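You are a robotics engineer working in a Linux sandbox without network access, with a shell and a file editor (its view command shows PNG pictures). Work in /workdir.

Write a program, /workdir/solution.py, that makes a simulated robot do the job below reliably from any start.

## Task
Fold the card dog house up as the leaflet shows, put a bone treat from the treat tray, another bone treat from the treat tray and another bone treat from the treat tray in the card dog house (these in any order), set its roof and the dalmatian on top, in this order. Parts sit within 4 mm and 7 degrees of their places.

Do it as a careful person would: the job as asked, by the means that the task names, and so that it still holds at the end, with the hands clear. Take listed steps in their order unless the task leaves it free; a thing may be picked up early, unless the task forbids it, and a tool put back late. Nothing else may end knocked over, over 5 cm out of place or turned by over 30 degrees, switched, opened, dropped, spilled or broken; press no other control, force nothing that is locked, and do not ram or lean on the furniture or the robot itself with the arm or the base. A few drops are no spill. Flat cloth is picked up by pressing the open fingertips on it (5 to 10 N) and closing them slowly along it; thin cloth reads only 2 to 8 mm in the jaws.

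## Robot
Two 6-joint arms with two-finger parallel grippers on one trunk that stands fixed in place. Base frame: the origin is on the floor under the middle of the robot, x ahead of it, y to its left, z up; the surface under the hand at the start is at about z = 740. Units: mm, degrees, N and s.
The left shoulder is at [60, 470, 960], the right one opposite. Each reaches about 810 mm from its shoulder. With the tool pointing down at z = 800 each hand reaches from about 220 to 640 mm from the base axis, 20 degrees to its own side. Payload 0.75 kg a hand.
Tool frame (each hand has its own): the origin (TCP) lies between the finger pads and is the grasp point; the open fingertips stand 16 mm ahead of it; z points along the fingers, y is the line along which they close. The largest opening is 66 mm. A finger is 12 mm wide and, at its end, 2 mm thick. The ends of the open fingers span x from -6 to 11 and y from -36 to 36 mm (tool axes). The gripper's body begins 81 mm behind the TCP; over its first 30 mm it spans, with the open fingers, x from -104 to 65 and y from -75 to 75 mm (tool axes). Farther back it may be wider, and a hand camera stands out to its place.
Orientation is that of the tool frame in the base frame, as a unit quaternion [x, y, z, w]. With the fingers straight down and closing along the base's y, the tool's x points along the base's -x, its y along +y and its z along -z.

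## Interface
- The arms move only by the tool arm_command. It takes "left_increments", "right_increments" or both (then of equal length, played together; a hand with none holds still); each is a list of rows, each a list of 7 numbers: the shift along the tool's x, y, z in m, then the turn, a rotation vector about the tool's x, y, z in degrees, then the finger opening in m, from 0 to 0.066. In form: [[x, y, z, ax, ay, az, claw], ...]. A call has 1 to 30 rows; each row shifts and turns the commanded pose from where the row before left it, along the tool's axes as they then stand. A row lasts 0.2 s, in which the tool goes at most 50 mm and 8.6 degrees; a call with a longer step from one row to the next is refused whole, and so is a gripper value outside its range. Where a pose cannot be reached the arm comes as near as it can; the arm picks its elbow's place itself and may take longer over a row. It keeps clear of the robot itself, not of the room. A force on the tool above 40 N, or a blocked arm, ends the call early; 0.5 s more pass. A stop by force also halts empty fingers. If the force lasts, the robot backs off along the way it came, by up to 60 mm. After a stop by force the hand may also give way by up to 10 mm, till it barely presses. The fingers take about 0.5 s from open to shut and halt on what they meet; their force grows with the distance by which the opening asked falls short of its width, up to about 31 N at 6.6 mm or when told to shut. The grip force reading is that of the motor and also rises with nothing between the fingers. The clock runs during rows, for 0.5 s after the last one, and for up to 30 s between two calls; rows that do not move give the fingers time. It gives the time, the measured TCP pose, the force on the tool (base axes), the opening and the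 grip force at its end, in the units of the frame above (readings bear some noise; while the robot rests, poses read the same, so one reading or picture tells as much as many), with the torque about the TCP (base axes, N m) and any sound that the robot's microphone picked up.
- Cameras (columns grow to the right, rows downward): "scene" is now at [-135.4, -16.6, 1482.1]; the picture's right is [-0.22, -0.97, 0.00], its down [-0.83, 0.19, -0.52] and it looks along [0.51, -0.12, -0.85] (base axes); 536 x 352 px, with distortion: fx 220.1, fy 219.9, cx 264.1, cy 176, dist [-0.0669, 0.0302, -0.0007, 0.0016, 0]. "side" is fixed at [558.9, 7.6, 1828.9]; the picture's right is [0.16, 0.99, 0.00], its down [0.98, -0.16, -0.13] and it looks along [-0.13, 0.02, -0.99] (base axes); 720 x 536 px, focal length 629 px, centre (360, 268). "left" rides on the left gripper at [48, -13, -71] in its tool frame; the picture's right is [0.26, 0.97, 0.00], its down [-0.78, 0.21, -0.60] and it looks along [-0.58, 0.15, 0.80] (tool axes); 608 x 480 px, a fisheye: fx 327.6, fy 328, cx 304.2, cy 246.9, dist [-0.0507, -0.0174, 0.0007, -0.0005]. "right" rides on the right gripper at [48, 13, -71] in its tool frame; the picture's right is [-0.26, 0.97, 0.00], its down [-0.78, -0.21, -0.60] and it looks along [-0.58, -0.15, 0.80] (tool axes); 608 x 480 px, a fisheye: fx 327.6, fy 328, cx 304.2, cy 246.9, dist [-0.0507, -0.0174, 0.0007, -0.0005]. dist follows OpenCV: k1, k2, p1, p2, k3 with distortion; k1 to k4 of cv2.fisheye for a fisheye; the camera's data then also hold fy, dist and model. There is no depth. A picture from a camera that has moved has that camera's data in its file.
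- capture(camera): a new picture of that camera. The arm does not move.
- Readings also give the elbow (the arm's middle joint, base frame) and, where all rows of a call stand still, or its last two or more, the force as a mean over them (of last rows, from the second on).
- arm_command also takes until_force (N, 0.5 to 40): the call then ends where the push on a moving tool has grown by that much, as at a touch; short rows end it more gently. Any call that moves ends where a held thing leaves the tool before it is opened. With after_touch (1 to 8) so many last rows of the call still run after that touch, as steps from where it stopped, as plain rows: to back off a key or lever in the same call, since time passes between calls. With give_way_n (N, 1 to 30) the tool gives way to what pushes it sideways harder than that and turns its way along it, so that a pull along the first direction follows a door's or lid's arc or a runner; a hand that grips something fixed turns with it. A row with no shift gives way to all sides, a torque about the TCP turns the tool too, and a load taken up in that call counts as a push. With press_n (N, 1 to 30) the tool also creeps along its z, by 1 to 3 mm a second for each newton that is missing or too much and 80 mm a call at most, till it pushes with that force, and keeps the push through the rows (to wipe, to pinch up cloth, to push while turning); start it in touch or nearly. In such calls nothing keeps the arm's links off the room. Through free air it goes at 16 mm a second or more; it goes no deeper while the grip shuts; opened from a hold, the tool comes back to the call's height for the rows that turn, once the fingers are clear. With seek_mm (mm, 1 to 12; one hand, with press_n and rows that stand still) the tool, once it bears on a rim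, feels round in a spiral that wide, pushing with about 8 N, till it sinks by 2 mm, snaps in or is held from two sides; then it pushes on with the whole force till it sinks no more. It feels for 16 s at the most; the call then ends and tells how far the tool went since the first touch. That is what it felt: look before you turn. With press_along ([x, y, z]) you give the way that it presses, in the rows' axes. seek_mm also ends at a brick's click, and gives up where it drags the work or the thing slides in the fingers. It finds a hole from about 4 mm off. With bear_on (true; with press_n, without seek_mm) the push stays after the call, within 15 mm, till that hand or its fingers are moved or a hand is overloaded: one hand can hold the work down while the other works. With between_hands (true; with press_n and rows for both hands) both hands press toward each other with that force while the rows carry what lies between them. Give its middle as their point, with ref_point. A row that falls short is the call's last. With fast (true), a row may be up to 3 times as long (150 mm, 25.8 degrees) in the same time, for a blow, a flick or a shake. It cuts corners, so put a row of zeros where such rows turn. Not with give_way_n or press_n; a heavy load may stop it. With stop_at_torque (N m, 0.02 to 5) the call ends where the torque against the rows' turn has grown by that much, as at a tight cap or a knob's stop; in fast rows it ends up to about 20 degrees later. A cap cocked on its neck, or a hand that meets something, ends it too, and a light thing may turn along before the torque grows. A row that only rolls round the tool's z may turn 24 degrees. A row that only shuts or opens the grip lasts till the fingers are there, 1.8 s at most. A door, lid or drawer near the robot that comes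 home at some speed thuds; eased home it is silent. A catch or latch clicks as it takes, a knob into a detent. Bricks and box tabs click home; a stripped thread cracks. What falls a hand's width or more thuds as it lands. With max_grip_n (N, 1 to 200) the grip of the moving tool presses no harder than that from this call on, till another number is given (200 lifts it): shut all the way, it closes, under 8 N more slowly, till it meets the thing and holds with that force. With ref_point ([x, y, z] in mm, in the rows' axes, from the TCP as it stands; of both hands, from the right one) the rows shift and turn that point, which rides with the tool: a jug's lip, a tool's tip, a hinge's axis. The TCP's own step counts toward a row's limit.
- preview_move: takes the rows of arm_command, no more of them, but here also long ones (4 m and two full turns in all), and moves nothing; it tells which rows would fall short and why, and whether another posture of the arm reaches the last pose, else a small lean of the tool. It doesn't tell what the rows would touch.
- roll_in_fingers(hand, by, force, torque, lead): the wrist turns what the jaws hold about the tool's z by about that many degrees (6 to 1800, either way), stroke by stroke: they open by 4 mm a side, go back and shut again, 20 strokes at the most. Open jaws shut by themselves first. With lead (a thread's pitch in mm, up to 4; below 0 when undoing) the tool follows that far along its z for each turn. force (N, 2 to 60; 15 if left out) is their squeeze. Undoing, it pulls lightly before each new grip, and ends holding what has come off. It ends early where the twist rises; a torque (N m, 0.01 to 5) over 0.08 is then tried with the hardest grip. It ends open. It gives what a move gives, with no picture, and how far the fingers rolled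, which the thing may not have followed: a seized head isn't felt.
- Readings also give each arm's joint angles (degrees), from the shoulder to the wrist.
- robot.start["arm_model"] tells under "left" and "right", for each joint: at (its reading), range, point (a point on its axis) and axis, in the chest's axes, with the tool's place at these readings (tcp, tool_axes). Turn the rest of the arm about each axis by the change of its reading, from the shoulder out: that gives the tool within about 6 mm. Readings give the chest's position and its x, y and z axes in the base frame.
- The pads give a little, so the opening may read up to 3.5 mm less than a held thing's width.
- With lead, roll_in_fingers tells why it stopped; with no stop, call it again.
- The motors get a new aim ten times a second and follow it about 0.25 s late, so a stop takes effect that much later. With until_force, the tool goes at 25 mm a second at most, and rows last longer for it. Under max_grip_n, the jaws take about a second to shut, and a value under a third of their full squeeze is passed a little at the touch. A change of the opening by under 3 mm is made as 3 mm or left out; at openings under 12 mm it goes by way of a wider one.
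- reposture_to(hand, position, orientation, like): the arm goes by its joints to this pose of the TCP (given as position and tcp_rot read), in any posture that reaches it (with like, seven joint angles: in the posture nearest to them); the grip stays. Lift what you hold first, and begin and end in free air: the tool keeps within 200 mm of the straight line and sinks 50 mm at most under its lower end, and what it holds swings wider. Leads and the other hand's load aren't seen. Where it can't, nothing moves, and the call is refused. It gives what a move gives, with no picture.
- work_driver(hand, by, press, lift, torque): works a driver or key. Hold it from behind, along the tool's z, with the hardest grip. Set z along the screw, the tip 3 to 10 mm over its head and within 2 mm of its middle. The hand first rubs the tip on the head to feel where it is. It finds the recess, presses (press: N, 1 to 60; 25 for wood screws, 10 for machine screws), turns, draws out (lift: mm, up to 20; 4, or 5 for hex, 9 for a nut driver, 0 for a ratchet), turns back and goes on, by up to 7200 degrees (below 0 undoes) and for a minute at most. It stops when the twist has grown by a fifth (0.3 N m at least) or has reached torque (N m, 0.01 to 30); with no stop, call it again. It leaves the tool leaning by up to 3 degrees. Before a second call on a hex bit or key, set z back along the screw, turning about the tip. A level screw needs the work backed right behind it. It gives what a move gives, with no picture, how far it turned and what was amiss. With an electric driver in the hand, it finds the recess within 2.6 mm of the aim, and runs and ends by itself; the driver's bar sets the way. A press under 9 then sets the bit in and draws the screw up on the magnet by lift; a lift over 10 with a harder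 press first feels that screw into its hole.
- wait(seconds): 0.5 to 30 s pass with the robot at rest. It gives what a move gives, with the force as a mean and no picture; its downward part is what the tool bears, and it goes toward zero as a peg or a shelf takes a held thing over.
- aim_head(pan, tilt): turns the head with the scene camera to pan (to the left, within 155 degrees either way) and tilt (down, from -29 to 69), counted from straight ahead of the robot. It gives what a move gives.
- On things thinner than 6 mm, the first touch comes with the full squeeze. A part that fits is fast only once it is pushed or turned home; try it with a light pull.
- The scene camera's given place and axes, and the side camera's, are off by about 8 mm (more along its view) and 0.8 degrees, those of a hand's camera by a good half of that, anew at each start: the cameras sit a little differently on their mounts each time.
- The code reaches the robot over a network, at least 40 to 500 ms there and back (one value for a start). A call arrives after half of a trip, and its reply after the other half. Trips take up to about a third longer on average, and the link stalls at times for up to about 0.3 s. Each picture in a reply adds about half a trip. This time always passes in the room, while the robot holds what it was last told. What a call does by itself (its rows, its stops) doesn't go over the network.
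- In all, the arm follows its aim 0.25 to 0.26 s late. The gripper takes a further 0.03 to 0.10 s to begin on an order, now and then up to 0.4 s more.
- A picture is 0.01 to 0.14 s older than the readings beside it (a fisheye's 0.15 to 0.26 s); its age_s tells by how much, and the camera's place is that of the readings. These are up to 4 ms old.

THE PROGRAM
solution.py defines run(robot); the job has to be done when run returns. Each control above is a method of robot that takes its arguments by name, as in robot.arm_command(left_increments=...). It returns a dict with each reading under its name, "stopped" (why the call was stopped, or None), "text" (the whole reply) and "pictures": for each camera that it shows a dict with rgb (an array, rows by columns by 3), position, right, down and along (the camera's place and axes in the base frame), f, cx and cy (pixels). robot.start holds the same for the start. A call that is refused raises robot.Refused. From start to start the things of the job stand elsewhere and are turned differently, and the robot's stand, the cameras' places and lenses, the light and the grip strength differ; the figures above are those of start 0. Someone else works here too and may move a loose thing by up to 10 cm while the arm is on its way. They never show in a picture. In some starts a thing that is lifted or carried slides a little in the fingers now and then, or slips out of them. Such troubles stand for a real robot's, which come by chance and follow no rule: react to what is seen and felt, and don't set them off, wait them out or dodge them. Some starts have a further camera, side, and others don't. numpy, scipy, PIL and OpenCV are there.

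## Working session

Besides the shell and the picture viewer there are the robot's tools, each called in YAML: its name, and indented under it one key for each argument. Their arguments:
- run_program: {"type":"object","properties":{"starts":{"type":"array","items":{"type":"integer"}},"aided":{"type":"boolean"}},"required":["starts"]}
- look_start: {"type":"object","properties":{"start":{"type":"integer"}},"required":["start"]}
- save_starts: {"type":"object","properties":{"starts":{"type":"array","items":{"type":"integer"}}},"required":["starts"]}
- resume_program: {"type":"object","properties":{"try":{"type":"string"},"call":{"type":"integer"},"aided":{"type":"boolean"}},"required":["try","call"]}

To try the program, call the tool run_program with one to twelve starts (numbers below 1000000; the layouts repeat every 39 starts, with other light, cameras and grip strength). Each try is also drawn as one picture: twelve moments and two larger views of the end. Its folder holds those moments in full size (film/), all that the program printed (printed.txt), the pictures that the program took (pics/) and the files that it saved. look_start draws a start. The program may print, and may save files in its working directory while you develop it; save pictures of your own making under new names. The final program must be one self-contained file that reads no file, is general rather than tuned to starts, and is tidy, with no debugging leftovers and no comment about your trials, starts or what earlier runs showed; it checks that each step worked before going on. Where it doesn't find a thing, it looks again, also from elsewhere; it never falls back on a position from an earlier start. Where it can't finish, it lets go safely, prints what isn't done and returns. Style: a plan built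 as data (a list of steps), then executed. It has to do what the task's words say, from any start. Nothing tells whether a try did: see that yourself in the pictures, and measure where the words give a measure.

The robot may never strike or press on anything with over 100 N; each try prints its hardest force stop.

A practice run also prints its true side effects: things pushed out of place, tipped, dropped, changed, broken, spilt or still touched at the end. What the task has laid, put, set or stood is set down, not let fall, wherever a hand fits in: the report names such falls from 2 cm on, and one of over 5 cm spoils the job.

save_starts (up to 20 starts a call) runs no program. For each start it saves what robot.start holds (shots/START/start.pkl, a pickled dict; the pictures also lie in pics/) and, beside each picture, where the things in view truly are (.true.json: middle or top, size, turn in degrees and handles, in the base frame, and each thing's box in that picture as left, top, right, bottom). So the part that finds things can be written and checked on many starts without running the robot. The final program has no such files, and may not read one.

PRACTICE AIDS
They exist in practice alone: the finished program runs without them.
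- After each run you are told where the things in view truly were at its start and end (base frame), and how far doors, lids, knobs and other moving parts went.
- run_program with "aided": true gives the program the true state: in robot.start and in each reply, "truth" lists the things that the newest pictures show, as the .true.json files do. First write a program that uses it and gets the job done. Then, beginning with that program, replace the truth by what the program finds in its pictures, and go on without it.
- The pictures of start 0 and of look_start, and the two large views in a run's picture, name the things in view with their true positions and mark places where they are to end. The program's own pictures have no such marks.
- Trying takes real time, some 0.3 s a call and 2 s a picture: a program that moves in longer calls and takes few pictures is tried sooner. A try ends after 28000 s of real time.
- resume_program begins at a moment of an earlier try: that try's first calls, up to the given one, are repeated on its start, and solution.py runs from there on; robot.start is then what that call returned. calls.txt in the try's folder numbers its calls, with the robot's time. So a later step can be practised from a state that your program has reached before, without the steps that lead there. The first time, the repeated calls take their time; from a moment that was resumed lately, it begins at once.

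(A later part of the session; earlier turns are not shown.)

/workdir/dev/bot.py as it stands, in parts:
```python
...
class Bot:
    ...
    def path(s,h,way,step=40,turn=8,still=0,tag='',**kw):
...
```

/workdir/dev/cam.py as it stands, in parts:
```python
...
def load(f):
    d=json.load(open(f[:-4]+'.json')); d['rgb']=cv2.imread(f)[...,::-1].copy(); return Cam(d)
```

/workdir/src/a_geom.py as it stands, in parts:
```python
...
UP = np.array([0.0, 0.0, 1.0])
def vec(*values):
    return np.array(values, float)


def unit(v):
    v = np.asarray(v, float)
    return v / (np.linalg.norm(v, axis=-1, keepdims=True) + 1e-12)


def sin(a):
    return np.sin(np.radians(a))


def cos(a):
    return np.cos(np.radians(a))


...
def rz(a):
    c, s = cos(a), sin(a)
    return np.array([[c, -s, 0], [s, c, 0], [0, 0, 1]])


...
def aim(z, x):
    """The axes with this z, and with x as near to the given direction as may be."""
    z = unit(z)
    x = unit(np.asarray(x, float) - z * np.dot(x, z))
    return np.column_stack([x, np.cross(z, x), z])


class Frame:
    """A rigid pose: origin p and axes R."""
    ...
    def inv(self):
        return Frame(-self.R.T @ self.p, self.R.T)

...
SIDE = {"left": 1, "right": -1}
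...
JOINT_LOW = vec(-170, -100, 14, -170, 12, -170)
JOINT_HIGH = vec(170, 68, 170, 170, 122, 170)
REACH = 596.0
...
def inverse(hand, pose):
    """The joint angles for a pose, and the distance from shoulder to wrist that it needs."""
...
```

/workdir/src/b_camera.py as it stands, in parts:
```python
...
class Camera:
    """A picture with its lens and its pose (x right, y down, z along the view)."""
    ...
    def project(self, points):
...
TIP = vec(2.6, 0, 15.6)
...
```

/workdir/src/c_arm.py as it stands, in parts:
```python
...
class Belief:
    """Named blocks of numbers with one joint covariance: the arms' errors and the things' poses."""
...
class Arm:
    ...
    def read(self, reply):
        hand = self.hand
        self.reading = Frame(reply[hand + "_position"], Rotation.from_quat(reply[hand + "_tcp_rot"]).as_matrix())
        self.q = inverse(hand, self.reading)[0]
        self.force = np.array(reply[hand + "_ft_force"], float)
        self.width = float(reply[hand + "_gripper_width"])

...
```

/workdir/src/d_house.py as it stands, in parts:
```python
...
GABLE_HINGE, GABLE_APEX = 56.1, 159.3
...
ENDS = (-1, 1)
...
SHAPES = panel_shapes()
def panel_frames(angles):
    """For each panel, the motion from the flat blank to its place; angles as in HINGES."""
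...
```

```bash
cd /workdir; cat src/d_house.py src/e_see.py dev/lab.py dev/prim.py dev/e7.py dev/e8.py
```

```text
# ---------------------------------------------------------------- the card house

CARD = 2.0
GABLE_HINGE, GABLE_APEX = 56.1, 159.3
EAR_HINGE, WALL_HINGE, TOP_HINGE, INNER_HINGE, WALL_END = 68.5, 70.8, 122.8, 127.5, 178.3
ENDS = (-1, 1)
HINGES = ([("gable", sy) for sy in ENDS] + [("ear", sx, sy) for sx in ENDS for sy in ENDS]
          + [(part, sx) for sx in ENDS for part in ("outer", "top", "inner")])


def panel_shapes():
    """Each panel's corners in the flat blank; the door is in the gable at -y."""
    shapes = {("base",): [(WALL_HINGE, -GABLE_HINGE), (WALL_HINGE, GABLE_HINGE),
                          (-WALL_HINGE, GABLE_HINGE), (-WALL_HINGE, -GABLE_HINGE)]}
    for s in ENDS:
        shapes["gable", s] = np.multiply([(-EAR_HINGE, GABLE_HINGE), (EAR_HINGE, GABLE_HINGE), (EAR_HINGE, 112.6),
                                          (0, GABLE_APEX), (-EAR_HINGE, 112.6)], (1, s))
        for part, x0, y0, x1, y1 in (("outer", WALL_HINGE, 56.3, TOP_HINGE, 56.3), ("top", TOP_HINGE, 53.3, INNER_HINGE, 53),
                                     ("inner", INNER_HINGE, 53, WALL_END, 50.3)):
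            shapes[part, s] = np.multiply([(x0, y0), (x0, -y0), (x1, -y1), (x1, y1)], (s, 1))
        for sy in ENDS:
            shapes["ear", s, sy] = np.multiply([(EAR_HINGE, 106.3), (EAR_HINGE, 57.6), (120.3, 58.3), (120.3, 90.3),
                                                (95, 104)], (s, sy))
    return {name: np.c_[np.array(corners, float), np.zeros(len(corners))] for name, corners in shapes.items()}


SHAPES = panel_shapes()


def panel_frames(angles):
    """For each panel, the motion from the flat blank to its place; angles as in HINGES."""
    a = dict(zip(HINGES, angles))
    frames = {("base",): Frame()}
    for s in ENDS:
        frames["gable", s] = hinged(vec(0, s * GABLE_HINGE, 0), rx(s * a["gable", s]))
        for sx in ENDS:
            frames["ear", sx, s] = frames["gable", s] @ hinged(vec(sx * EAR_HINGE, 0, 0), ry(-sx * a["ear", sx, s]))
        chain = Frame()
        for part, x in (("outer", WALL_HINGE), ("top", TOP_HINGE), ("inner", INNER_HINGE)):
            chain = frames[part, s] = chain @ hinged(vec(s * x, 0, 0), ry(-s * a[part, s]))
    return frames


def blank_edges(spacing=5.0):
    """Points along the panels' edges and the base's slots: panel, point, tangent, outward direction."""
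    rows = []
    for name, corners in SHAPES.items():
        for a, b in zip(corners, np.roll(corners, -1, 0)):
            length, t = np.linalg.norm(b - a), unit(b - a)
            out = np.cross(t, UP) * np.sign(np.cross(t, UP) @ (a - corners.mean(0)))
            count = int((length - 6) / spacing)
            rows += [(name, a + t * s, t, out) for s in np.linspace(3, length - 3, max(count + 1, 0)) if length > 12]
    for sx in ENDS:
        for y in (-38, -33, -27, -22, 22, 27, 33, 38):
            rows += [(("base",), vec(sx * 66.3 + e * 1.7, y, 0), vec(0, 1, 0), vec(-e, 0, 0)) for e in ENDS]
    names = list(SHAPES)
    return (np.array([names.index(r[0]) for r in rows]), *(np.array([r[k] for r in rows]) for k in (1, 2, 3)))


EDGE_PANEL, EDGE_POINT, EDGE_TANGENT, EDGE_OUT = blank_edges()


def house_frame(belief):
    x, y, yaw = belief["house"]
    return Frame(vec(x, y, TABLE + CARD / 2), rz(yaw))


def placed_panels(belief):
    """Rotations and origins of all panels, in the order of SHAPES."""
    house, frames = house_frame(belief), panel_frames(belief["folds"])
    placed = [house @ frames[name] for name in SHAPES]
    return np.array([f.R for f in placed]), np.array([f.p for f in placed])


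def hidden_by_panels(eye, points, Rs, ps, skip):
    """Which points lie behind a panel other than their own, seen from the eye."""
    hidden = np.zeros(len(points), bool)
    for k, corners in enumerate(SHAPES.values()):
        e, local = (eye - ps[k]) @ Rs[k], (points - ps[k]) @ Rs[k]
        share = e[2] / (e[2] - local[:, 2] + 1e-9)
        hit = e + share[:, None] * (local - e)
        sides = np.cross(np.roll(corners, -1, 0) - corners, hit[:, None] - corners)[..., 2]
        inside = np.all(sides > 0, 1) | np.all(sides < 0, 1)
        hidden |= inside & (share > 0) & (share < 1) & (np.abs(local[:, 2]) > 1.5) & (skip != k)
    return hidden


# ---------------------------------------------------------------- seeing the house

class View:
    """A picture whose camera pose follows the belief."""

    def __init__(self, camera, arm=None):
        self.camera, self.arm = camera, arm
        self.q = None if arm is None else arm.q.copy()
        self.blocks = arm.blocks if arm else ["head"]

    def posed(self, belief):
        if self.arm is None:
            return self.camera.at(self.camera.pose.nudged(belief["head"]))
        return self.camera.at(self.arm.true_pose(self.q, belief) @ self.arm.mount)


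def house_edges(belief, camera):
    """The edges of the card that can be seen: their indices and their points on the card's faces."""
    Rs, ps = placed_panels(belief)
    R, p = Rs[EDGE_PANEL], ps[EDGE_PANEL]
    eye = np.einsum("nji,nj->ni", R, camera.pose.p - p) - EDGE_POINT
    local = EDGE_POINT + UP * (CARD / 2 * np.sign(eye[:, 2]))[:, None]
    world = np.einsum("nij,nj->ni", R, local) + p
    uv = camera.project(world)
    height, width = camera.rgb.shape[:2]
    shown = (uv > 4).all(1) & (uv < (width - 5, height - 5)).all(1) & (np.abs(unit(eye)[:, 2]) > 0.1)
    shown &= ~hidden_by_panels(camera.pose.p, world, Rs, ps, EDGE_PANEL)
    return np.flatnonzero(shown), local


def edge_points(belief, which, local, frames=None):
    Rs, ps = frames or placed_panels(belief)
    R = Rs[EDGE_PANEL[which]]
    return np.einsum("nij,nj->ni", R, local[which]) + ps[EDGE_PANEL[which]]


def match_house(belief, view, span):
    """Looks across the predicted edges for the step from card to mat."""
    camera = view.posed(belief)
    which, local = house_edges(belief, camera)
    R = placed_panels(belief)[0][EDGE_PANEL[which]]
    tangent, out = (np.einsum("nij,nj->ni", R, v[which]) for v in (EDGE_TANGENT, EDGE_OUT))
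    uv, n = camera.across(edge_points(belief, which, local), tangent, out)
    steps, lines = scan(uv, n, span)
    card, mat = camera.layer("card"), camera.layer("mat")
    beyond = np.max([sample(mat, lines + d * n[:, None]) for d in (1.5, 3, 6)], 0)
    score = -slope(camera.layer("red"), lines) * sample(card, lines - 3 * n[:, None]) * beyond
    offset, strength = summit(score, steps)
    good = strength > 4
    return which[good], local, (uv + n * offset[:, None])[good], n[good]


def fit_house(belief, view, blocks=("house",), spans=(16, 10, 5, 3), rough=None):
    """Refines the belief with one picture; returns how many edge points agree."""
    prior = belief.copy()
    if rough:
        belief.refine(prior, [*view.blocks, *blocks], rough, soft=20)
    for span in spans:
        which, local, seen, n = match_house(belief, view, span)
        if len(which) < 8:
            belief.adopt(prior)
            return 0

        def misfit():
            return np.sum((view.posed(belief).project(edge_points(belief, which, local)) - seen) * n, 1)
        belief.refine(prior, [*view.blocks, *blocks], misfit, soft=max(0.6, span / 5), rounds=2)
    return int(np.sum(np.abs(misfit()) < 1))


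def align_blank(belief, view, reach=45):
    """Shifts the belief so that the blank's outline roughly meets the picture's."""
    camera = view.posed(belief)
    card, mat = (cv2.GaussianBlur(camera.layer(name), (0, 0), 3) for name in ("card", "mat"))
    axis = np.arange(-reach, reach + 1, 5.0)
    grid = np.stack(np.meshgrid(axis, axis, [0]), -1).reshape(-1, 1, 3)
    house, best = house_frame(belief), (-1, None)
    for turn in np.arange(-9, 10, 3):
        for rise in (-15, 0, 15):
            trial = Frame(house.p + rise * UP, rz(turn) @ house.R)
            inside, outside = (camera.project(trial(EDGE_POINT[::3] + d * EDGE_OUT[::3]) + grid) for d in (-5, 5))
            score = (sample(card, inside) * sample(mat, outside)).sum(1)
            if score.max() > best[0]:
                best = (score.max(), trial.shifted(grid[score.argmax(), 0]))
    seen = camera.project(best[1](EDGE_POINT[::10]))
    use = np.all((seen > 0) & (seen < camera.rgb.shape[1::-1]), 1)
    return lambda: (view.posed(belief).project(house_frame(belief)(EDGE_POINT[::10])) - seen)[use].ravel() / 4



import pickle,base64,zlib
np.set_printoptions(precision=1, suppress=True, linewidth=200)
NAMES={('gable',-1):'front gable',('gable',1):'back gable',('ear',-1,-1):'left front ear',('ear',-1,1):'left back ear',('ear',1,-1):'right front ear',('ear',1,1):'right back ear',
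 ('outer',-1):'left outer wall',('top',-1):'left wall top',('inner',-1):'left inner wall',('outer',1):'right outer wall',('top',1):'right wall top',('inner',1):'right inner wall'}
L,RT='left','right'
OTHER={L:RT,RT:L}
class Spy:
    def __init__(s,r): s.r=r; s.start=r.start; s.truth=r.start.get('truth'); s.n=0
    def __getattr__(s,k):
        f=getattr(s.r,k)
        if k=='Refused': return f
        def g(**kw):
            out=f(**kw); s.n+=1
            if 'truth' in out: s.truth=out['truth']
            if k=='capture': s.pic=out['pictures'][kw['camera']]
            if 'sound' in out['text'] or 'heard' in out['text']: print('   SOUND',[l for l in out['text'].split('\n') if 'sound' in l or 'heard' in l],[k for k in out if 'ound' in k or 'hear' in k])
            return out
        return g
def pack(o):
    if isinstance(o,Frame): return ('F',o.p,o.R)
    return o
def unpack(o): return Frame(o[1],o[2]) if isinstance(o,tuple) and o[:1]==('F',) else o
class Lab(Body):
    def __init__(s,robot):
        Body.__init__(s,Spy(robot)); s.log=[]
        if STATE:
            n,(s.belief.x,s.belief.P,s.belief.index),arms=pickle.loads(zlib.decompress(base64.b64decode(STATE))); s.robot.n=n
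            for h,d in arms.items(): s.arms[h].__dict__.update({k:unpack(v) for k,v in d.items()})
            return
        H=[t for t in robot.start['truth'] if t['name']=='card dog house'][0]
        s.belief.set('house',[*H['centre'][:2],H['yaw']],[.5,.5,.4]); s.belief.set('folds',np.zeros(12),np.full(12,.01))
        for h,a in s.arms.items():
            c=Camera(robot.start['pictures'][h]); a.mount,ok=find_mount(c,h,a.width)
            v=View(c,a); fit_house(s.belief,v,rough=align_blank(s.belief,v))
    def mark(s,name):
        st=(s.robot.n,(s.belief.x,s.belief.P,s.belief.index),{h:{k:pack(v) for k,v in a.__dict__.items() if k!='belief'} for h,a in s.arms.items()})
        open(name+'.state','w').write(base64.b64encode(zlib.compress(pickle.dumps(st))).decode()); print('MARK',name,s.robot.n)
    @property
    def H(s): return house_frame(s.belief)
    def look(s,h,tag='',quiet=True):
        a=s.arms[h]; p0=a.pose(TIP); v=View(s.picture(h),a); s.adopt(); s.rec(h,tag); n=fit_house(s.belief,v); d=a.pose(TIP)-p0
        if not quiet or n<25 or np.abs(d).max()>3: print('  look',h[0],n,'corr',d,'house',s.belief['house'])
    def rec(s,c,tag):
        s.log.append(dict(cam=c,tag=tag,n=s.robot.n,pic=s.robot.pic,truth=s.robot.truth,belief=s.belief.copy(),arms={h:(a.q.copy(),a.mount.p,a.mount.R,a.width) for h,a in s.arms.items()}))
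    def save(s):
        for l in s.log: b=l['belief']; l['belief']=(b.x,b.P,b.index)
        pickle.dump(s.log,open('log.pkl','wb'))
    def adopt(s):
        T={t['name']:t for t in s.robot.truth}
        for k,hn in enumerate(HINGES):
            t=T.get('card dog house '+NAMES[hn])
            if t: s.belief.x[s.belief.index['folds'][k]]=t['now']
        t=T.get('card dog house')
        if t and np.abs(np.r_[t['centre'][:2],0]-s.belief['house']*[1,1,0]).max()+abs(wrap(t['yaw']-s.belief['house'][2]))>1.5: s.belief.set('house',[*t['centre'][:2],t['yaw']],[.4,.4,.3])
        return t
    def spy(s,c='side',tag=''):
        s.picture(c); t=s.adopt(); s.rec(c,tag)
        out=[hn[0][0]+''.join('+' if x>0 else '-' for x in hn[1:])+' %.0f'%v for hn,v in zip(HINGES,s.belief['folds']) if abs(v)>.6]
        print('  #%d'%s.robot.n,tag,'|',', '.join(out),'|',t and (*map(int,t['centre']),t['yaw'],t['tilt']))
    def tell(s,h,tag='',off=TIP,F=None):
        F=F or s.H
        a=s.arms[h]; print(' ',tag,h[0],'tip',F.inv()(a.pose(off)),'err',(a.pose(off)-a.target(off))@F.R,'F',(a.force@F.R).round(),'w',a.width)
def run(robot):
    b=Lab(robot)
    try: trial(b)
    except Stopped as e: print('STOPPED',e); b.spy()
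    finally: b.save()
def tipat(p,R,off=TIP): return Frame(np.asarray(p,float)-R@off,R)
def park(b,h):
    b.swing(h,Frame([330,260*SIDE[h],960],aim(-UP,[-1,0,0])))
def rise(b,h,z=880):
    a=b.arms[h]; t=a.target
    b.move(speed=5,**{h:Goal(t.shifted(8*UP))})
    b.move(**{h:t.shifted((max(z-t(TIP)[2],10))*UP)})
def lean(h,p,angle,x):
    d=unit((p-shoulder(h))*[1,1,0]); return aim(d*sin(angle)-UP*cos(angle),x)
def press(b,h,pf,R,opening,force=12,side=(0,0,0)):
    b.swing(h,tipat(pf()+130*UP,R),opening); b.look(h)
    b.move(free=True,**{h:tipat(pf()+16*UP,R)}); b.look(h)
    b.settle(h,tipat(pf()+6*UP,R),1.5)
    b.move(rest=1,**{h:Goal(tipat(pf()+UP,R),None,-force*UP+side)}); b.tell(h,'press')
def flap_frame(b,part,s):
    return b.H@Frame(R=rz({('gable',1):0,('gable',-1):180,('wall',1):-90,('wall',-1):90}[part,s]))
def work_R(F,t): return aim(F.R@vec(0,-sin(t),-cos(t)),F.R@vec(1,0,0)*-np.sign(F.R[0,0]))
def outer_off(F,R,opening): return TIP+vec(0,np.sign(R[:,1]@F.R[:,1])*opening/2,0)
def lift(b,h,part,s,end=60,preload=6,opening=50,t0=5):
    hinge,radius=(GABLE_HINGE,GABLE_APEX-GABLE_HINGE) if part=='gable' else (INNER_HINGE,WALL_END-INNER_HINGE)
    Ff=lambda: flap_frame(b,part,s); F=Ff(); R=work_R(F,t0); off=outer_off(F,R,opening); y=hinge+radius
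    b.swing(h,tipat(F([0,y+15,110]),R,off),opening); b.look(h)
    b.move(free=True,**{h:tipat(Ff()([0,y+7,15]),R,off)}); b.look(h); F=Ff()
    b.settle(h,tipat(F([0,y+4,5]),R,off)); b.tell(h,'',off,F)
    b.move(speed=2,rest=1,**{h:Goal(tipat(F([0,y+3,-1.5]),R,off),None,-3*UP)}); b.tell(h,'down',off,F)
    o=OTHER[h]; hold=b.arms[o]; P=hold.target; N=hold.push[2]*UP
    def g(a): return Goal(tipat(F([0,hinge+radius*cos(a),-1+radius*sin(a)]),work_R(F,t0+min(a,30)*.4),off),None,F.R@vec(0,-preload*cos(a),-preload*sin(a)-(a==0)))
    def gh(a): return Goal(P,None,N+F.R@vec(0,.5*preload*cos(a),0))
    b.move(speed=2,rest=1,**{h:g(0),o:gh(0)}); b.tell(h,'in',off,F)
    aa=np.r_[np.arange(1,6)*57/radius,np.linspace(0,end,13)[2:]]
    b.move(speed=3,**{h:[g(a) for a in aa],o:[gh(a) for a in aa]}); b.tell(h,'top',off,F); b.spy(h,'lifted')
    b.robot.wait(seconds=3)
    R=work_R(F,t0+12)
    way=[Goal(tipat(F([0,hinge+(radius+d)*cos(a),(radius+d)*sin(a)]),R,off)) for a,d in ((end-8,3),(end*.7,10),(end*.5,16),(end*.35,20))]
    b.move(speed=6,**{h:way,o:[gh(90)]*4}); b.spy(h,'released')
    b.move(**{h:b.arms[h].target.shifted(50*UP)})
def fold(b,name): return b.belief['folds'][HINGES.index(name)]
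def push_gable(b,h,s,end=153,secs=14):
    F=flap_frame(b,'gable',s); rho=86; R=work_R(F,36)
    def pose(a,r=rho): return tipat(F([0,GABLE_HINGE+r*cos(a)+3.5*sin(a),max(r*sin(a)-2*cos(a),8)]),R)
    a0=fold(b,('gable',s))
    b.move(**{h:[Goal(pose(a0+8,150),0),pose(a0-12,122),pose(a0-15)]},speed=15,free=True)
    b.move(speed=6,rest=1,**{h:[pose(a) for a in np.linspace(a0-15,end,14)]}); b.spy(h,'pushed')
    b.robot.wait(seconds=secs)
    b.move(speed=8,**{h:[pose(a) for a in np.linspace(end,72,8)]+[pose(72,135)]}); b.spy(h,'back')
def drag(b,h,local,goal,R0,opening=66,force=10):
    press(b,h,lambda:b.H(local),R0,opening,force)
    H0=b.H; y0=b.belief['house'].copy(); d=np.r_[goal[:2]-y0[:2],wrap(goal[2]-y0[2])]
    P=H0.inv()@b.arms[h].target; way=[]
    for k in np.linspace(0,1,10)[1:]:
        way.append(Goal(Frame(H0.p+[*(k*d[:2]),0],rz(k*d[2])@H0.R)@P,None,-force*UP))
    b.move(speed=6,turn=4,rest=2,**{h:way}); b.tell(h,'dragged'); rise(b,h); b.spy(h,'goal %s'%goal)

def backstop(b,h,part,s):
    """h stands on the mat behind the raised flap"""
    y=(GABLE_HINGE if part=='gable' else WALL_HINGE)+3.5
    Ff=lambda: flap_frame(b,part,s); F=Ff(); R=work_R(F,33)
    b.swing(h,tipat(F([0,y+45,130]),R),0); b.look(h)
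    b.move(free=True,**{h:tipat(Ff()([0,y+14,15]),R)}); b.look(h); F=Ff()
    b.settle(h,tipat(F([0,y+6,6]),R),1.5)
    b.move(speed=3,**{h:tipat(F([0,y-4,5]),R)})
    b.move(rest=1,**{h:Goal(tipat(F([0,y-4,0]),R),None,-6*UP)}); b.tell(h,'stop',F=F)
def house_at(y): return Frame(vec(y[0],y[1],TABLE+1),rz(y[2]))
def carry(b,goal):
    goal=np.array(goal,float)
    for _ in range(4):
        y0=b.belief['house'].copy(); d=np.r_[goal[:2]-y0[:2],wrap(goal[2]-y0[2])]
        if np.abs(d).max()<6: return
        best=None
        for dd in ([d] if abs(d[2])<150 else [d,d-[0,0,360*np.sign(d[2])]]):
          for h in SIDE:
            for s in ENDS:
                if fold(b,('gable',s))<70: continue
                G=panel_frames(b.belief['folds'])['gable',s]
                for flip in ENDS:
                    for ln in (0,-20,20):
                        P=G@Frame(vec(0,s*(GABLE_APEX-14),0),aim([sin(ln),-s*cos(ln),0],[flip,0,0]))
                        ks=np.linspace(0,1,21); m=np.array([b.arms[h].margin(house_at(y0+k*dd)@P) for k in ks])
                        n=np.argmax(np.r_[m<3,True])
                        if n and b.arms[h].margin((house_at(y0)@P).shifted(50*UP))>0:
                            sc=ks[n-1]-abs(ln)/400+min(m[:n].min(),20)/400
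                            if best is None or sc>best[0]: best=(sc,h,P,ks[n-1],dd)
        _,h,P,k,dd=best; print('  carry',h,k,dd)
        b.swing(h,(b.H@P).shifted(60*UP),40); b.look(h)
        b.move(free=True,**{h:b.H@P}); b.move(rest=2,**{h:Goal(b.arms[h].target,0)})
        way=[(house_at(y0+j*k*dd)@P).shifted(3*UP) for j in np.linspace(0,1,13)]
        b.move(speed=12,turn=6,rest=1,**{h:way+[way[-1].shifted(-3*UP)]})
        b.move(rest=2,**{h:Goal(b.arms[h].target,40)})
        b.move(**{h:b.arms[h].target.shifted(60*UP)}); park(b,h); b.spy(tag='carried %s'%(y0+k*dd))

def hold_wall(b,h,s):
    Ff=lambda: flap_frame(b,'wall',s); F=Ff()
    press(b,h,lambda:Ff()([0,112,0]),work_R(F,0),44)
def fold_ear(b,h,s,e,gap=24,secs=10):
    F=flap_frame(b,'wall',s); R=aim(F.R@vec(0,-sin(15),-cos(15)),F.R@vec(0,-1,0))
    def goal(a,w=60,rho=38,z=25):
        p=vec(e*GABLE_HINGE,EAR_HINGE,z)+rho*vec(-e*sin(a),cos(a),0)+np.interp(a,[0,45,90,120,150],[9.5,9,6,5,3.5])*vec(e*cos(a),sin(a),0)
        if w is None: w=57.3-e*p[0]
        return Goal(tipat(F(p+[e*w/2,0,0]),R),w)
    g=goal(-32,30); b.swing(h,g.pose.shifted(100*UP),30); b.look(h); F=flap_frame(b,'wall',s)
    b.move(free=True,**{h:goal(-32,30)})
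    way=[goal(a,np.interp(a,[-32,30,100],[30,30,50])) for a in np.arange(-25,106,10)]+[goal(a,None) for a in (115,125,135,143)]
    way.append(Goal(tipat(F([e*(57.3-gap/2),35.3,25]),R),gap))
    b.move(speed=4,rest=2,**{h:way}); b.tell(h,'ear',F=F); b.spy(h,'ear in')
    b.robot.wait(seconds=secs)
    back=way[-2:8:-1]
    b.move(speed=6,**{h:back+[Goal(back[-1].pose.shifted(F.R@vec(0,15,0)))]})
    b.move(**{h:b.arms[h].target.shifted(100*UP)}); b.spy(h,'ear back')
def raise_wall(b,h,s):
    F=flap_frame(b,'wall',s); b0=fold(b,('inner',s))+fold(b,('top',s))
    def T(a,be,r=38):
        f=a+be; return vec(0,WALL_HINGE+54*cos(a)+r*cos(f)+3*sin(f),max(54*sin(a)+r*sin(f)-3*cos(f),7))
    def goal(a,be,t,w=0,r=38):
        R=work_R(F,t); return Goal(tipat(F(T(a,be,r)),R,outer_off(F,R,-w)),w)
    b.move(speed=15,free=True,**{h:[goal(0,b0,35,0,100),goal(0,10,35,0,62),goal(0,b0-22,35,0,40)]})
    way=[goal(a,np.interp(a,[0,30,85],[b0-15,b0,65]),35) for a in np.linspace(0,85,12)]
    b.move(speed=5,**{h:way[:6]}); b.spy(h,'half')
    b.move(speed=5,**{h:way[6:]}); b.spy(h,'up')
    b.move(speed=4,turn=3,**{h:[goal(85,65+10*k,35*(1-k),56*k) for k in np.linspace(0,1,12)]}); b.spy(h,'open')
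    return F,goal
def tuck(b,h,F,goal):
    b.move(speed=4,**{h:[goal(87,be,0,56) for be in (85,95,105,115)]}); b.spy(h,'down')
    way=[]
    for be in (125,135,145,155,165):
        g=goal(90,be,0,0); y=F.inv()(g.pose(TIP))[1]; way.append(goal(90,be,0,73-y+max(0,(140-be))))
    b.move(speed=3,**{h:way}); b.tell(h,'near',F=F); b.spy(h,'near')
    R=work_R(F,0)
    b.move(speed=3,rest=3,**{h:Goal(tipat(F([0,68.5,14]),R),4)}); b.tell(h,'shut',F=F); b.spy(h,'shut')
    b.move(speed=3,rest=3,**{h:Goal(tipat(F([0,68.5,14]),R),0)}); b.tell(h,'shut',F=F); b.spy(h,'shut')
    b.move(speed=3,rest=3,**{h:Goal(tipat(F([0,68.5,14]),R),24)}); b.spy(h,'opened')
def trial(b):
    park(b,L); park(b,RT); b.spy()
    s=int(np.sign(b.H.R[1,1]))
    F=flap_frame(b,'gable',s); p=F([0,-45,0])
    press(b,RT,lambda:flap_frame(b,'gable',s)([0,-75,0]),lean(RT,p,25,[-1,0,0]),0)
    for k in range(3):
        lift(b,L,'gable',s,end=70)
        if fold(b,('gable',s))>20: break
    else: return
    push_gable(b,L,s,[(125,0),(125,0),(125,30),(125,30),(140,30)])
    rise(b,L); rise(b,RT); b.spy(); park(b,RT)
    b.mark('a')
def trial(b):
    park(b,L)
    carry(b,[385,15,0])
    backstop(b,RT,'gable',-1)
    for k in range(3):
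        lift(b,L,'gable',1,end=70)
        if fold(b,('gable',1))>20: break
    else: return
    push_gable(b,L,1)
    rise(b,L); park(b,L)
    t=b.arms[RT].target; b.move(speed=5,right=t.shifted([0,-5,8])); b.move(right=t.shifted([0,-50,130])); park(b,RT); b.spy()
    carry(b,[385,15,90])
    b.mark('b')
    hold_wall(b,RT,-1)
    for e in ENDS: fold_ear(b,L,1,e)
    b.mark('c')
```

```bash
cd /workdir; cat dev/tl.py dev/mont.py dev/truth.py dev/top2.py; ls start0/pics shots/6/pics; cat shots/6/pics/000_scene.true.json | head -c 3500
```

```text
import pickle,sys
for l in pickle.load(open(sys.argv[1]+'/log.pkl','rb')):
    print(l['n'],l['cam'],l['tag'],[(t['name'][15:],t['now']) for t in l['truth'] if 'now' in t and abs(t['now'])>.15],[(t['centre'],t['yaw'],t['tilt'],t['foot_top_z']) for t in l['truth'] if t['name']=='card dog house'])
import sys,cv2,numpy as np,glob
# usage: mont.py out cols scale files...
out,cols,sc=sys.argv[1],int(sys.argv[2]),float(sys.argv[3])
ims=[]
for f in sys.argv[4:]:
    im=cv2.imread(f); im=cv2.resize(im,None,fx=sc,fy=sc,interpolation=cv2.INTER_AREA if sc<1 else cv2.INTER_CUBIC)
    cv2.putText(im,f.split('/')[-1][:-4],(5,18),0,0.55,(0,255,255),1); ims.append(im)
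H=max(i.shape[0] for i in ims);W=max(i.shape[1] for i in ims)
ims=[cv2.copyMakeBorder(i,0,H-i.shape[0],0,W-i.shape[1],0) for i in ims]
while len(ims)%cols: ims.append(ims[0]*0)
cv2.imwrite(out,np.vstack([np.hstack(ims[i:i+cols]) for i in range(0,len(ims),cols)]))
import json,numpy as np
def things(s):
    T={}
    for c in ['side','scene','left','right']:
        for t in json.load(open(f'/workdir/shots/{s}/pics/000_{c}.true.json'))['things']:
            if t['name']=='bone treat': T.setdefault('bones',{})[tuple(t['centre'])]=t
            else: T[t['name']]=t
    return T
from cam import *
import sys
ims=[]
k=3.6
for s in map(int,sys.argv[2:]):
    c=load(f'shots/{s}/pics/000_side.png')
    X,Y=np.meshgrid(np.arange(800,120,-k),np.arange(600,-620,-k),indexing='ij')
    P=np.stack([X,Y,X*0+740],-1)
    im=c.warp(P)[...,::-1].copy()
    for x in (200,400,600): cv2.line(im,(0,int((800-x)/k)),(8,int((800-x)/k)),(255,255,0),1)
    cv2.drawMarker(im,(int(600/k),int(400/k)),(255,255,0),0,8)
    cv2.putText(im,str(s),(5,20),0,0.6,(0,255,255),2); ims.append(im)
while len(ims)%4: ims.append(ims[0]*0)
cv2.imwrite(sys.argv[1],np.vstack([np.hstack(ims[i:i+4]) for i in range(0,len(ims),4)]))
shots/6/pics:
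000_left.json
000_left.png
000_left.true.json
000_right.json
000_right.png
000_right.true.json
000_scene.json
000_scene.png
000_scene.true.json
000_side.json
000_side.png
000_side.true.json

start0/pics:
000_left.json
000_left.png
000_right.json
000_right.png
000_scene.json
000_scene.png
000_side.json
000_side.png
{"time_s": 0.0, "things": [{"name": "card dog house", "centre": [345.0, 31.0, 741.0], "size": [141.0, 112.0, 2.0], "yaw": 165.0, "tilt": 0, "foot_top_z": [740.0, 742.0], "box": [214, 178, 262, 222]}, {"name": "bone treat", "centre": [438.0, 262.0, 753.0], "size": [53.0, 25.0, 17.0], "yaw": -100.0, "tilt": 0, "foot_top_z": [745.0, 762.0], "box": [158, 169, 177, 180]}, {"name": "card dog house inside", "top": [344.0, 27.0, 742.0], "size": [102.0, 86.0], "yaw": 165.0}, {"name": "bone treat", "centre": [322.0, 306.0, 753.0], "size": [53.0, 25.0, 17.0], "yaw": -114.0, "tilt": 0, "foot_top_z": [745.0, 762.0], "box": [137, 199, 156, 213]}, {"name": "bone treat", "centre": [380.0, 284.0, 753.0], "size": [53.0, 25.0, 17.0], "yaw": -107.0, "tilt": 0, "foot_top_z": [745.0, 762.0], "box": [147, 183, 167, 196]}, {"name": "red dog house roof", "centre": [438.0, -321.0, 792.0], "size": [164.0, 127.0, 88.0], "yaw": -23.0, "tilt": 5, "foot_top_z": [740.0, 844.0], "box": [321, 148, 370, 194]}, {"name": "stamped dalmatian", "centre": [289.0, -365.0, 804.0], "size": [70.0, 2.0, 96.0], "yaw": -99.0, "tilt": 1, "foot_top_z": [755.0, 853.0], "box": [362, 189, 393, 207]}, {"name": "card dog house back gable", "centre": [319.0, -63.0, 741.0], "moves": "turns", "axis": [-0.96, 0.27, 0.0], "pivot": [330.0, -23.0, 741.0], "now": -0.0, "shut_open": [90.0, 0.0], "box": [251, 184, 289, 226]}, {"name": "treat tray", "centre": [380.0, 284.0, 746.0], "size": [130.0, 210.0, 12.0], "yaw": -107.0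, "tilt": 0, "foot_top_z": [740.0, 752.0], "box": [124, 162, 189, 225]}, {"name": "card dog house left back ear", "centre": [413.0, -71.0, 741.0], "handles": [[433.0, -73.0, 741.0]], "moves": "turns", "axis": [-0.27, -0.96, 0.0], "pivot": [389.0, -67.0, 741.0], "now": 0.0, "shut_open": [90.0, 0.0], "box": [262, 173, 278, 187]}, {"name": "card dog house front gable", "centre": [371.0, 125.0, 741.0], "moves": "turns", "axis": [0.96, -0.27, 0.0], "pivot": [360.0, 85.0, 741.0], "now": -0.0, "shut_open": [90.0, 0.0], "box": [190, 174, 227, 214]}, {"name": "card dog house right front ear", "centre": [277.0, 134.0, 741.0], "handles": [[257.0, 135.0, 741.0]], "moves": "turns", "axis": [0.27, 0.96, 0.0], "pivot": [301.0, 129.0, 741.0], "now": 0.0, "shut_open": [90.0, 0.0], "box": [196, 211, 213, 229]}, {"name": "card dog house right back ear", "centre": [234.0, -22.0, 741.0], "handles": [[217.0, -13.0, 741.0]], "moves": "turns", "axis": [0.27, 0.96, 0.0], "pivot": [257.0, -30.0, 741.0], "now": 0.0, "shut_open": [90.0, 0.0], "box": [247, 222, 267, 236]}, {"name": "card dog house left front ear", "centre": [456.0, 84.0, 741.0], "handles": [[474.0, 75.0, 741.0]], "moves": "turns", "axis": [-0.27, -0.96, 0.0], "pivot": [433.0, 92.0, 741.0], "now": -0.0, "shut_open": [90.0, 0.0], "box": [213, 164, 231, 178]}, {"name": "card dog house left outer wall", "centre": [439.0, 5.0, 741.0], "moves": "turns", "axis": [-0.27, -0.96, 0.0], "pivot": [413.0, 12.0, 741.0], "now": 0.0, "shut_open": [90.0, 0.0], "box": [228, 165, 265, 184]}, {"name": "card dog house left wall top", "centre": [466.0, -2.0, 741.0], "moves": "turns", "axis": [-0.27, -0.96, 0.0], "pivot": [464.0, -2.0, 741.0], "now": -0.0, "shut_open": [90.0, 0.0], "box": [233, 164, 264, 171]}]}
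```

View /workdir/start0/pics/000_side.png

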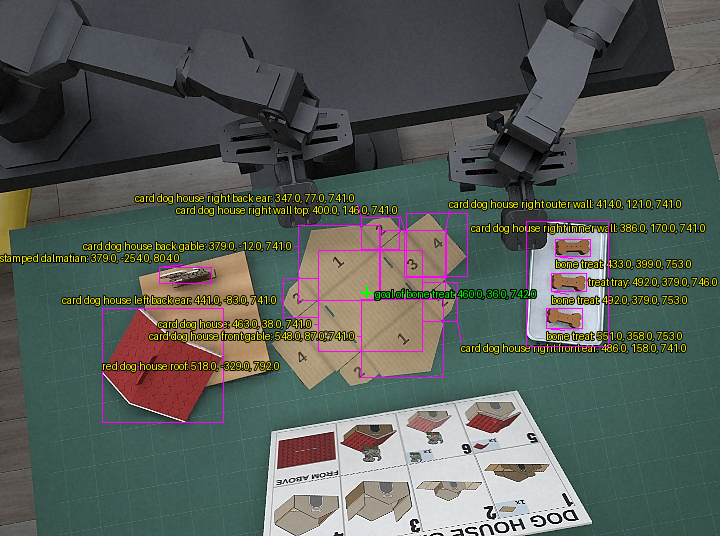

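View /workdir/shots/6/pics/000_left.png

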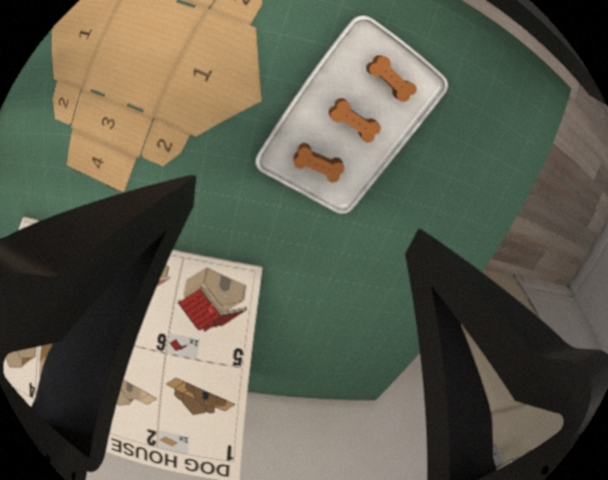

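```bash
cd /workdir; ls v | head -100; ls runs/017_start6 runs/017_start6/*/ | head -60; cat runs/017_start6/printed.txt
```

```text
a.png
b.png
r0.png
r2.png
r3.png
r4.png
r7.png
side0.png
side12.png
side24.png
side36.png
runs/017_start6:
calls.txt
film
film.png
log.pkl
pics
printed.txt
solution.py

runs/017_start6/film/:
00_215s.png
01_227s.png
02_239s.png
03_252s.png
04_266s.png
05_281s.png
06_281s.png
07_296s.png
08_315s.png
09_340s.png
10_360s.png
11_379s.png

runs/017_start6/pics/:
083_left.json
083_left.png
093_side.json
093_side.png
095_right.json
095_right.png
103_side.json
103_side.png
106_right.json
106_right.png
108_right.json
108_right.png
115_left.json
115_left.png
117_left.json
117_left.png
128_left.json
128_left.png
131_left.json
131_left.png
137_left.json
137_left.png
141_left.json
141_left.png
148_side.json
148_side.png
151_right.json
151_right.png
158_side.json
158_side.png
  carry left 0.9500000000000001 [ 40. -15. 196.]
  #70 carried [383.   15.7 350.2] | g- 79 | (391, 19, 741, -11.0, 0)
  carry right 1.0 [-6. -4. 11.]
  #79 carried [385.  15.   0.] | g- 78 | (385, 15, 741, -1.0, 0)
  stop r tip [-0.9 56.8  0.2] err [-0.9  1.1  0.2] F [ 3.  5. 15.] w 0.0
   l tip [  0.5 162.7   5.1] err [ 0.5 -0.7  0.1] F [0. 0. 1.] w 50.0
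  down l tip [ -0.2 163.4  -1. ] err [-0.1  1.1  0.5] F [-4.  3.  8.] w 50.3
  in l tip [ -2.8 155.   -0.6] err [-2.8 -4.3  0.4] F [-1. 13.  6.] w 52.5
  top l tip [-6.8 92.7 86.8] err [-6.8  1.2 -9.2] F [-4.  5.  1.] w 50.3
  #101 lifted | g- 89, g+ 56 | (386, 18, 748, 0.0, 7)
  #104 released | g- 81, g+ 27 | (389, 34, 741, -2.0, 0)
  #109 pushed | g- 120, g+ 60, o- 1, o+ 1 | (411, 6, 764, -23.0, 25)
  #112 back | g- 88, g+ 32, e-- -1, e+- -1 | (400, 14, 741, -8.0, 0)
  #119  | g- 70, g+ 32, e-- -1, e-+ 1, o- 1, t- 1, i- 1 | (387, -187, 755, 21.0, 14)
  carry right 0.8500000000000001 [ -2. 202.  69.]
  #128 carried [385.3 -15.3  79.7] | g- 70, g+ 32, e-- -1, e-+ 1, e++ 1, t- 1, i- 1 | (391, -20, 741, 81.0, 0)
Traceback (most recent call last):
  File "solution.py", line 811, in run
    try: trial(b)
         ~~~~~^^^
  File "solution.py", line 955, in trial
    carry(b,[385,15,90])
    ~~~~~^^^^^^^^^^^^^^^
  File "solution.py", line 896, in carry
    _,h,P,k,dd=best; print('  carry',h,k,dd)
    ^^^^^^^^^^
TypeError: cannot unpack non-iterable NoneType object
```

```bash
cd /workdir; cat > dev/lib.py <<'EOF'
import sys,glob,pickle,json,os
_src=''.join(open(f).read() for f in sorted(glob.glob('/workdir/src/[a-z]_*.py')))
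exec(compile(_src,'src','exec'))
np.set_printoptions(precision=1, suppress=True, linewidth=200)
sys.path.insert(0,'/workdir/dev')
from truth import things
def start(s): return pickle.load(open(f'/workdir/shots/{s}/start.pkl','rb'))
def log(run):
    L=pickle.load(open(glob.glob(f'/workdir/runs/{run}*')[0]+'/log.pkl','rb'))
    for l in L:
        b=Belief(); b.x,b.P,b.index=l['belief']; l['belief']=b
    return L
def show(ims,cols,out='/workdir/v/a.png',sc=1):
    ims=[cv2.resize(np.ascontiguousarray(i[...,::-1]),None,fx=sc,fy=sc,interpolation=cv2.INTER_AREA if sc<1 else cv2.INTER_CUBIC) for i in ims]
    H=max(i.shape[0] for i in ims);W=max(i.shape[1] for i in ims)
    ims=[cv2.copyMakeBorder(i,0,H-i.shape[0],0,W-i.shape[1],0) for i in ims]
    while len(ims)%cols: ims.append(ims[0]*0)
    cv2.imwrite(out,np.vstack([np.hstack(ims[i:i+cols]) for i in range(0,len(ims),cols)]))
EOF
cat > dev/t.py <<'EOF'
from lib import *
L=log('015')
def box(lo,hi):
    c=np.array([[x,y,z] for x in (lo[0],hi[0]) for y in (lo[1],hi[1]) for z in (lo[2],hi[2])],float)
    return [(c[i],c[j]) for i in range(8) for j in range(i) if bin(i^j).count('1')==1]
ims=[]
def draw(c,pose,h):
    k=3.5
    im=cv2.resize(np.clip(255*(c.rgb/255.)**0.55,0,255).astype(np.uint8),None,fx=k,fy=k,interpolation=cv2.INTER_CUBIC)
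    for lo,hi,col in (((-40,-75,-111),(30,75,-81),(255,0,0)),((-104,-22,-140),(-40,22,-92),(0,255,0)),((30,-30,-100),(66,30,-65),(0,255,255))):
        for a,b in box(lo,hi):
            p=(c.project(pose(np.array([a,b])))+.5)*k
            cv2.line(im,tuple(map(int,p[0])),tuple(map(int,p[1])),col,1)
    u=((c.project(pose([0,0,-90]))+.5)*k).astype(int)
    im=cv2.copyMakeBorder(im,300,300,300,300,0)
    return im[u[1]+50:u[1]+550,u[0]+50:u[0]+550]
for s,cam,h in ((0,'side','left'),(0,'side','right'),(0,'scene','left'),(6,'side','right')):
    S=start(s); c=Camera(S['pictures'][cam])
    pose=Frame(S[h+'_position'],Rotation.from_quat(S[h+'_tcp_rot']).as_matrix())
    ims.append(draw(c,pose,h))
show(ims,2)
EOF
cd dev; python3 t.py
```

```text
(no output)
```

View /workdir/v/a.png

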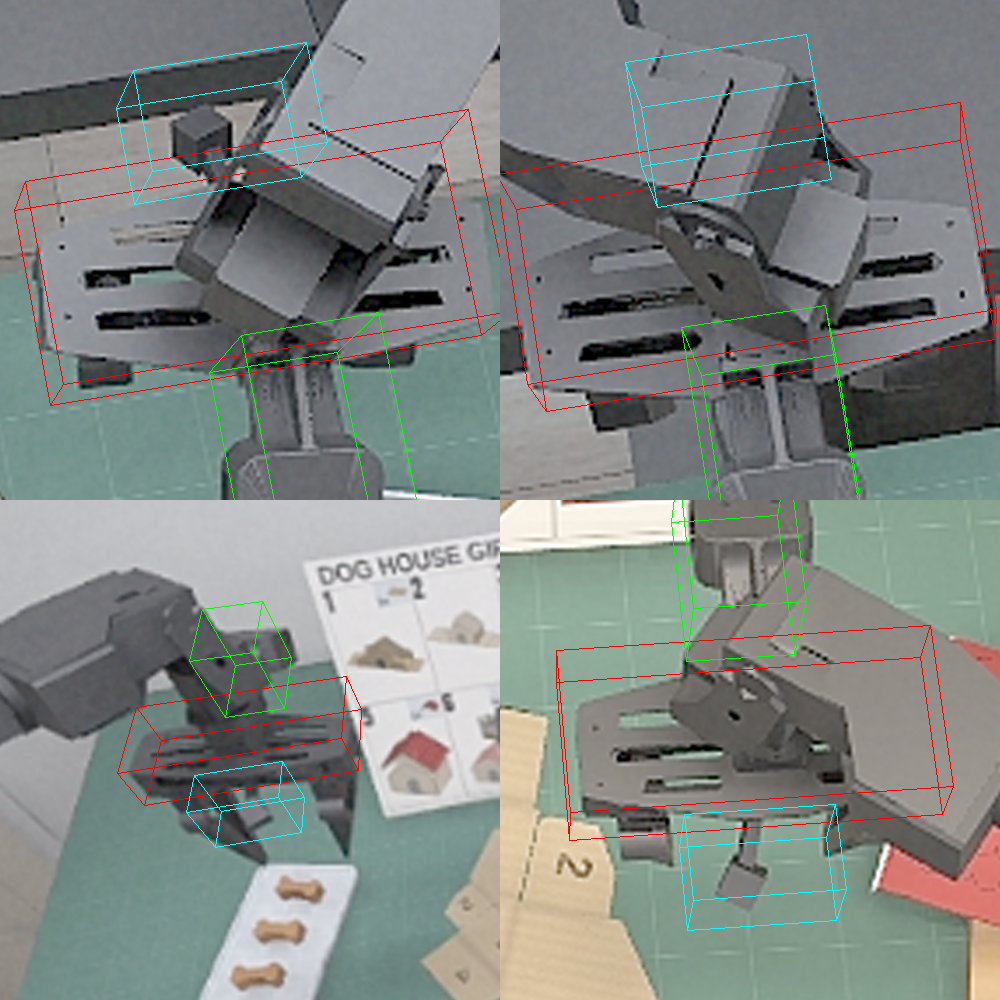

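```bash
cd /workdir; cat > src/f_room.py <<'EOF'


# ---------------------------------------------------------------- keeping clear

def hand_balls(hand, pose, opening):
    """The hand as balls: rows of x, y, z and radius."""
    balls = [(52, -14 * SIDE[hand], -77, 13), (-82, 0, -112, 29), (-45, 0, -115, 18), (0, 0, -125, 34), (0, 0, -185, 38)]
    balls += [(x, y, -95, 16) for x in (-12, 8) for y in (-60, -36, -12, 12, 36, 60)]
    for s in ENDS:
        for depth in (8, 20, 35, 52, 72):
            r = 1.4 + 0.2 * depth
            balls += [(TIP[0] - 0.07 * depth + e * (3.4 + 0.08 * depth), s * (opening / 2 + 0.05 * depth + r),
                       TIP[2] - depth, r) for e in ENDS]
    balls = np.array(balls, float)
    return np.c_[pose(balls[:, :3]), balls[:, 3]]


def gap_between(a, b):
    return np.min(np.linalg.norm(a[:, None, :3] - b[:, :3], axis=2) - a[:, None, 3] - b[:, 3])


def gap_to_box(balls, frame, half):
    outside = np.abs(frame.inv()(balls[:, :3])) - half
    return np.min(np.linalg.norm(np.maximum(outside, 0), axis=1) + np.minimum(outside.max(1), 0) - balls[:, 3])


def gap_to_panel(balls, frame, corners):
    local = frame.inv()(balls[:, :3])
    sides = unit(np.cross(np.roll(corners, -1, 0) - corners, UP))
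    sides *= np.sign(np.sum(sides * (corners - corners.mean(0)), 1, keepdims=True))
    beside = np.maximum(np.sum((local[:, None] - corners) * sides, 2).max(1), 0)
    return np.min(np.hypot(beside, local[:, 2]) - balls[:, 3])
EOF
cat > dev/t.py <<'EOF'
from lib import *
import itertools
def tipat(p,R,off=TIP): return Frame(np.asarray(p,float)-R@off,R)
def work_R(F,t): return aim(F.R@vec(0,-sin(t),-cos(t)),F.R@vec(1,0,0)*-np.sign(F.R[0,0]))
def margin(h,pose):
    q,reach=inverse(h,pose); return min(np.min(q-JOINT_LOW),np.min(JOINT_HIGH-q),(REACH-reach)/2)
for az in (90,105,120,135):
  res=[]
  Fs=[Frame([400,y,741],rz(az-90)) for y in (0,130)]
  F=Fs[0]
  W=[]; cards=[]
  for a in (90,120,140,155):
    p=lambda F:tipat(F([0,GABLE_HINGE+86*cos(a)+3.5*sin(a),86*sin(a)-2*cos(a)]),work_R(F,36))
    W.append(hand_balls('left',p(F),0)); wm=min(margin('left',p(G)) for G in Fs)
    ang=np.zeros(12); ang[0]=90; ang[1]=a; fr=panel_frames(ang)
    cards+=[(F@fr[n],SHAPES[n]) for n in SHAPES if n[0] in('gable','ear') and (n[-1]==1 or a==90)]
  W=np.vstack(W)
  for x,y,ln,la,roll in itertools.product((-45,-58,-82,-100),(-30,-20,-10),(10,20,30,40),(160,180,200),(0,90,180,270)):
    d=vec(cos(la),sin(la),0); z=-d*sin(ln)-UP*cos(ln); R=aim(z,rz(roll)@d)
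    pose=lambda F:tipat(F([x,y,1]),F.R@R)
    m=min(margin('right',pose(G)) for G in Fs)
    if m<0: continue
    B=hand_balls('right',pose(F),0)
    g=gap_between(B,W); c=min(gap_to_panel(B,*k) for k in cards); near=np.min(B[:,0]-B[:,3])
    res.append((min(g-10,2*c,near-200,m*2),x,y,ln,la,roll,round(g),round(c),round(near),round(m)))
  res.sort(reverse=True); print(az,wm)
  for r in res[:4]+[r for r in res if r[1]>-60][:3]: print('  ',r[1:])
EOF
cd dev; python3 t.py
```

```text
90 22.483839528754963
   (-82, -30, 20, 200, 90, 10, 1, 208, 5)
   (-100, -30, 20, 200, 0, 10, 0, 200, 7)
   (-100, -30, 10, 200, 270, 8, 3, 209, 1)
   (-82, -20, 20, 200, 270, 7, 3, 212, 3)
   (-58, -20, 30, 200, 90, 6, 2, 209, 4)
   (-45, -10, 30, 200, 180, 21, -2, 197, 1)
   (-45, -10, 40, 200, 90, 8, 1, 195, 3)
105 11.084156072431629
   (-100, -30, 10, 180, 270, 20, 5, 218, 7)
   (-82, -30, 20, 180, 270, 21, 4, 220, 9)
   (-100, -30, 20, 180, 0, 20, 4, 209, 11)
   (-100, -20, 20, 200, 270, 18, 7, 212, 13)
   (-58, -10, 20, 200, 180, 14, 2, 217, 5)
   (-58, -30, 20, 180, 270, 13, 2, 243, 5)
   (-58, -10, 40, 200, 90, 17, 5, 201, 7)
120 -0.3339865273050222
   (-100, -30, 20, 160, 0, 26, 8, 225, 13)
   (-100, -30, 20, 160, 90, 25, 14, 217, 12)
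   (-100, -30, 20, 180, 270, 28, 6, 228, 12)
   (-82, -30, 30, 180, 90, 24, 11, 217, 6)
   (-58, -30, 40, 180, 90, 22, 8, 214, 8)
   (-58, -20, 30, 180, 180, 34, 5, 212, 8)
   (-58, -20, 40, 180, 0, 17, 4, 212, 9)
135 -11.46022701541916
   (-100, -30, 20, 160, 270, 33, 9, 247, 13)
   (-82, -10, 20, 180, 180, 27, 9, 233, 10)
   (-100, -30, 20, 160, 0, 26, 8, 253, 14)
   (-100, -10, 20, 180, 180, 35, 13, 220, 8)
   (-58, -30, 40, 160, 180, 37, 7, 218, 10)
   (-58, -30, 40, 160, 0, 20, 9, 227, 10)
   (-58, -30, 30, 160, 180, 18, 8, 227, 9)
```

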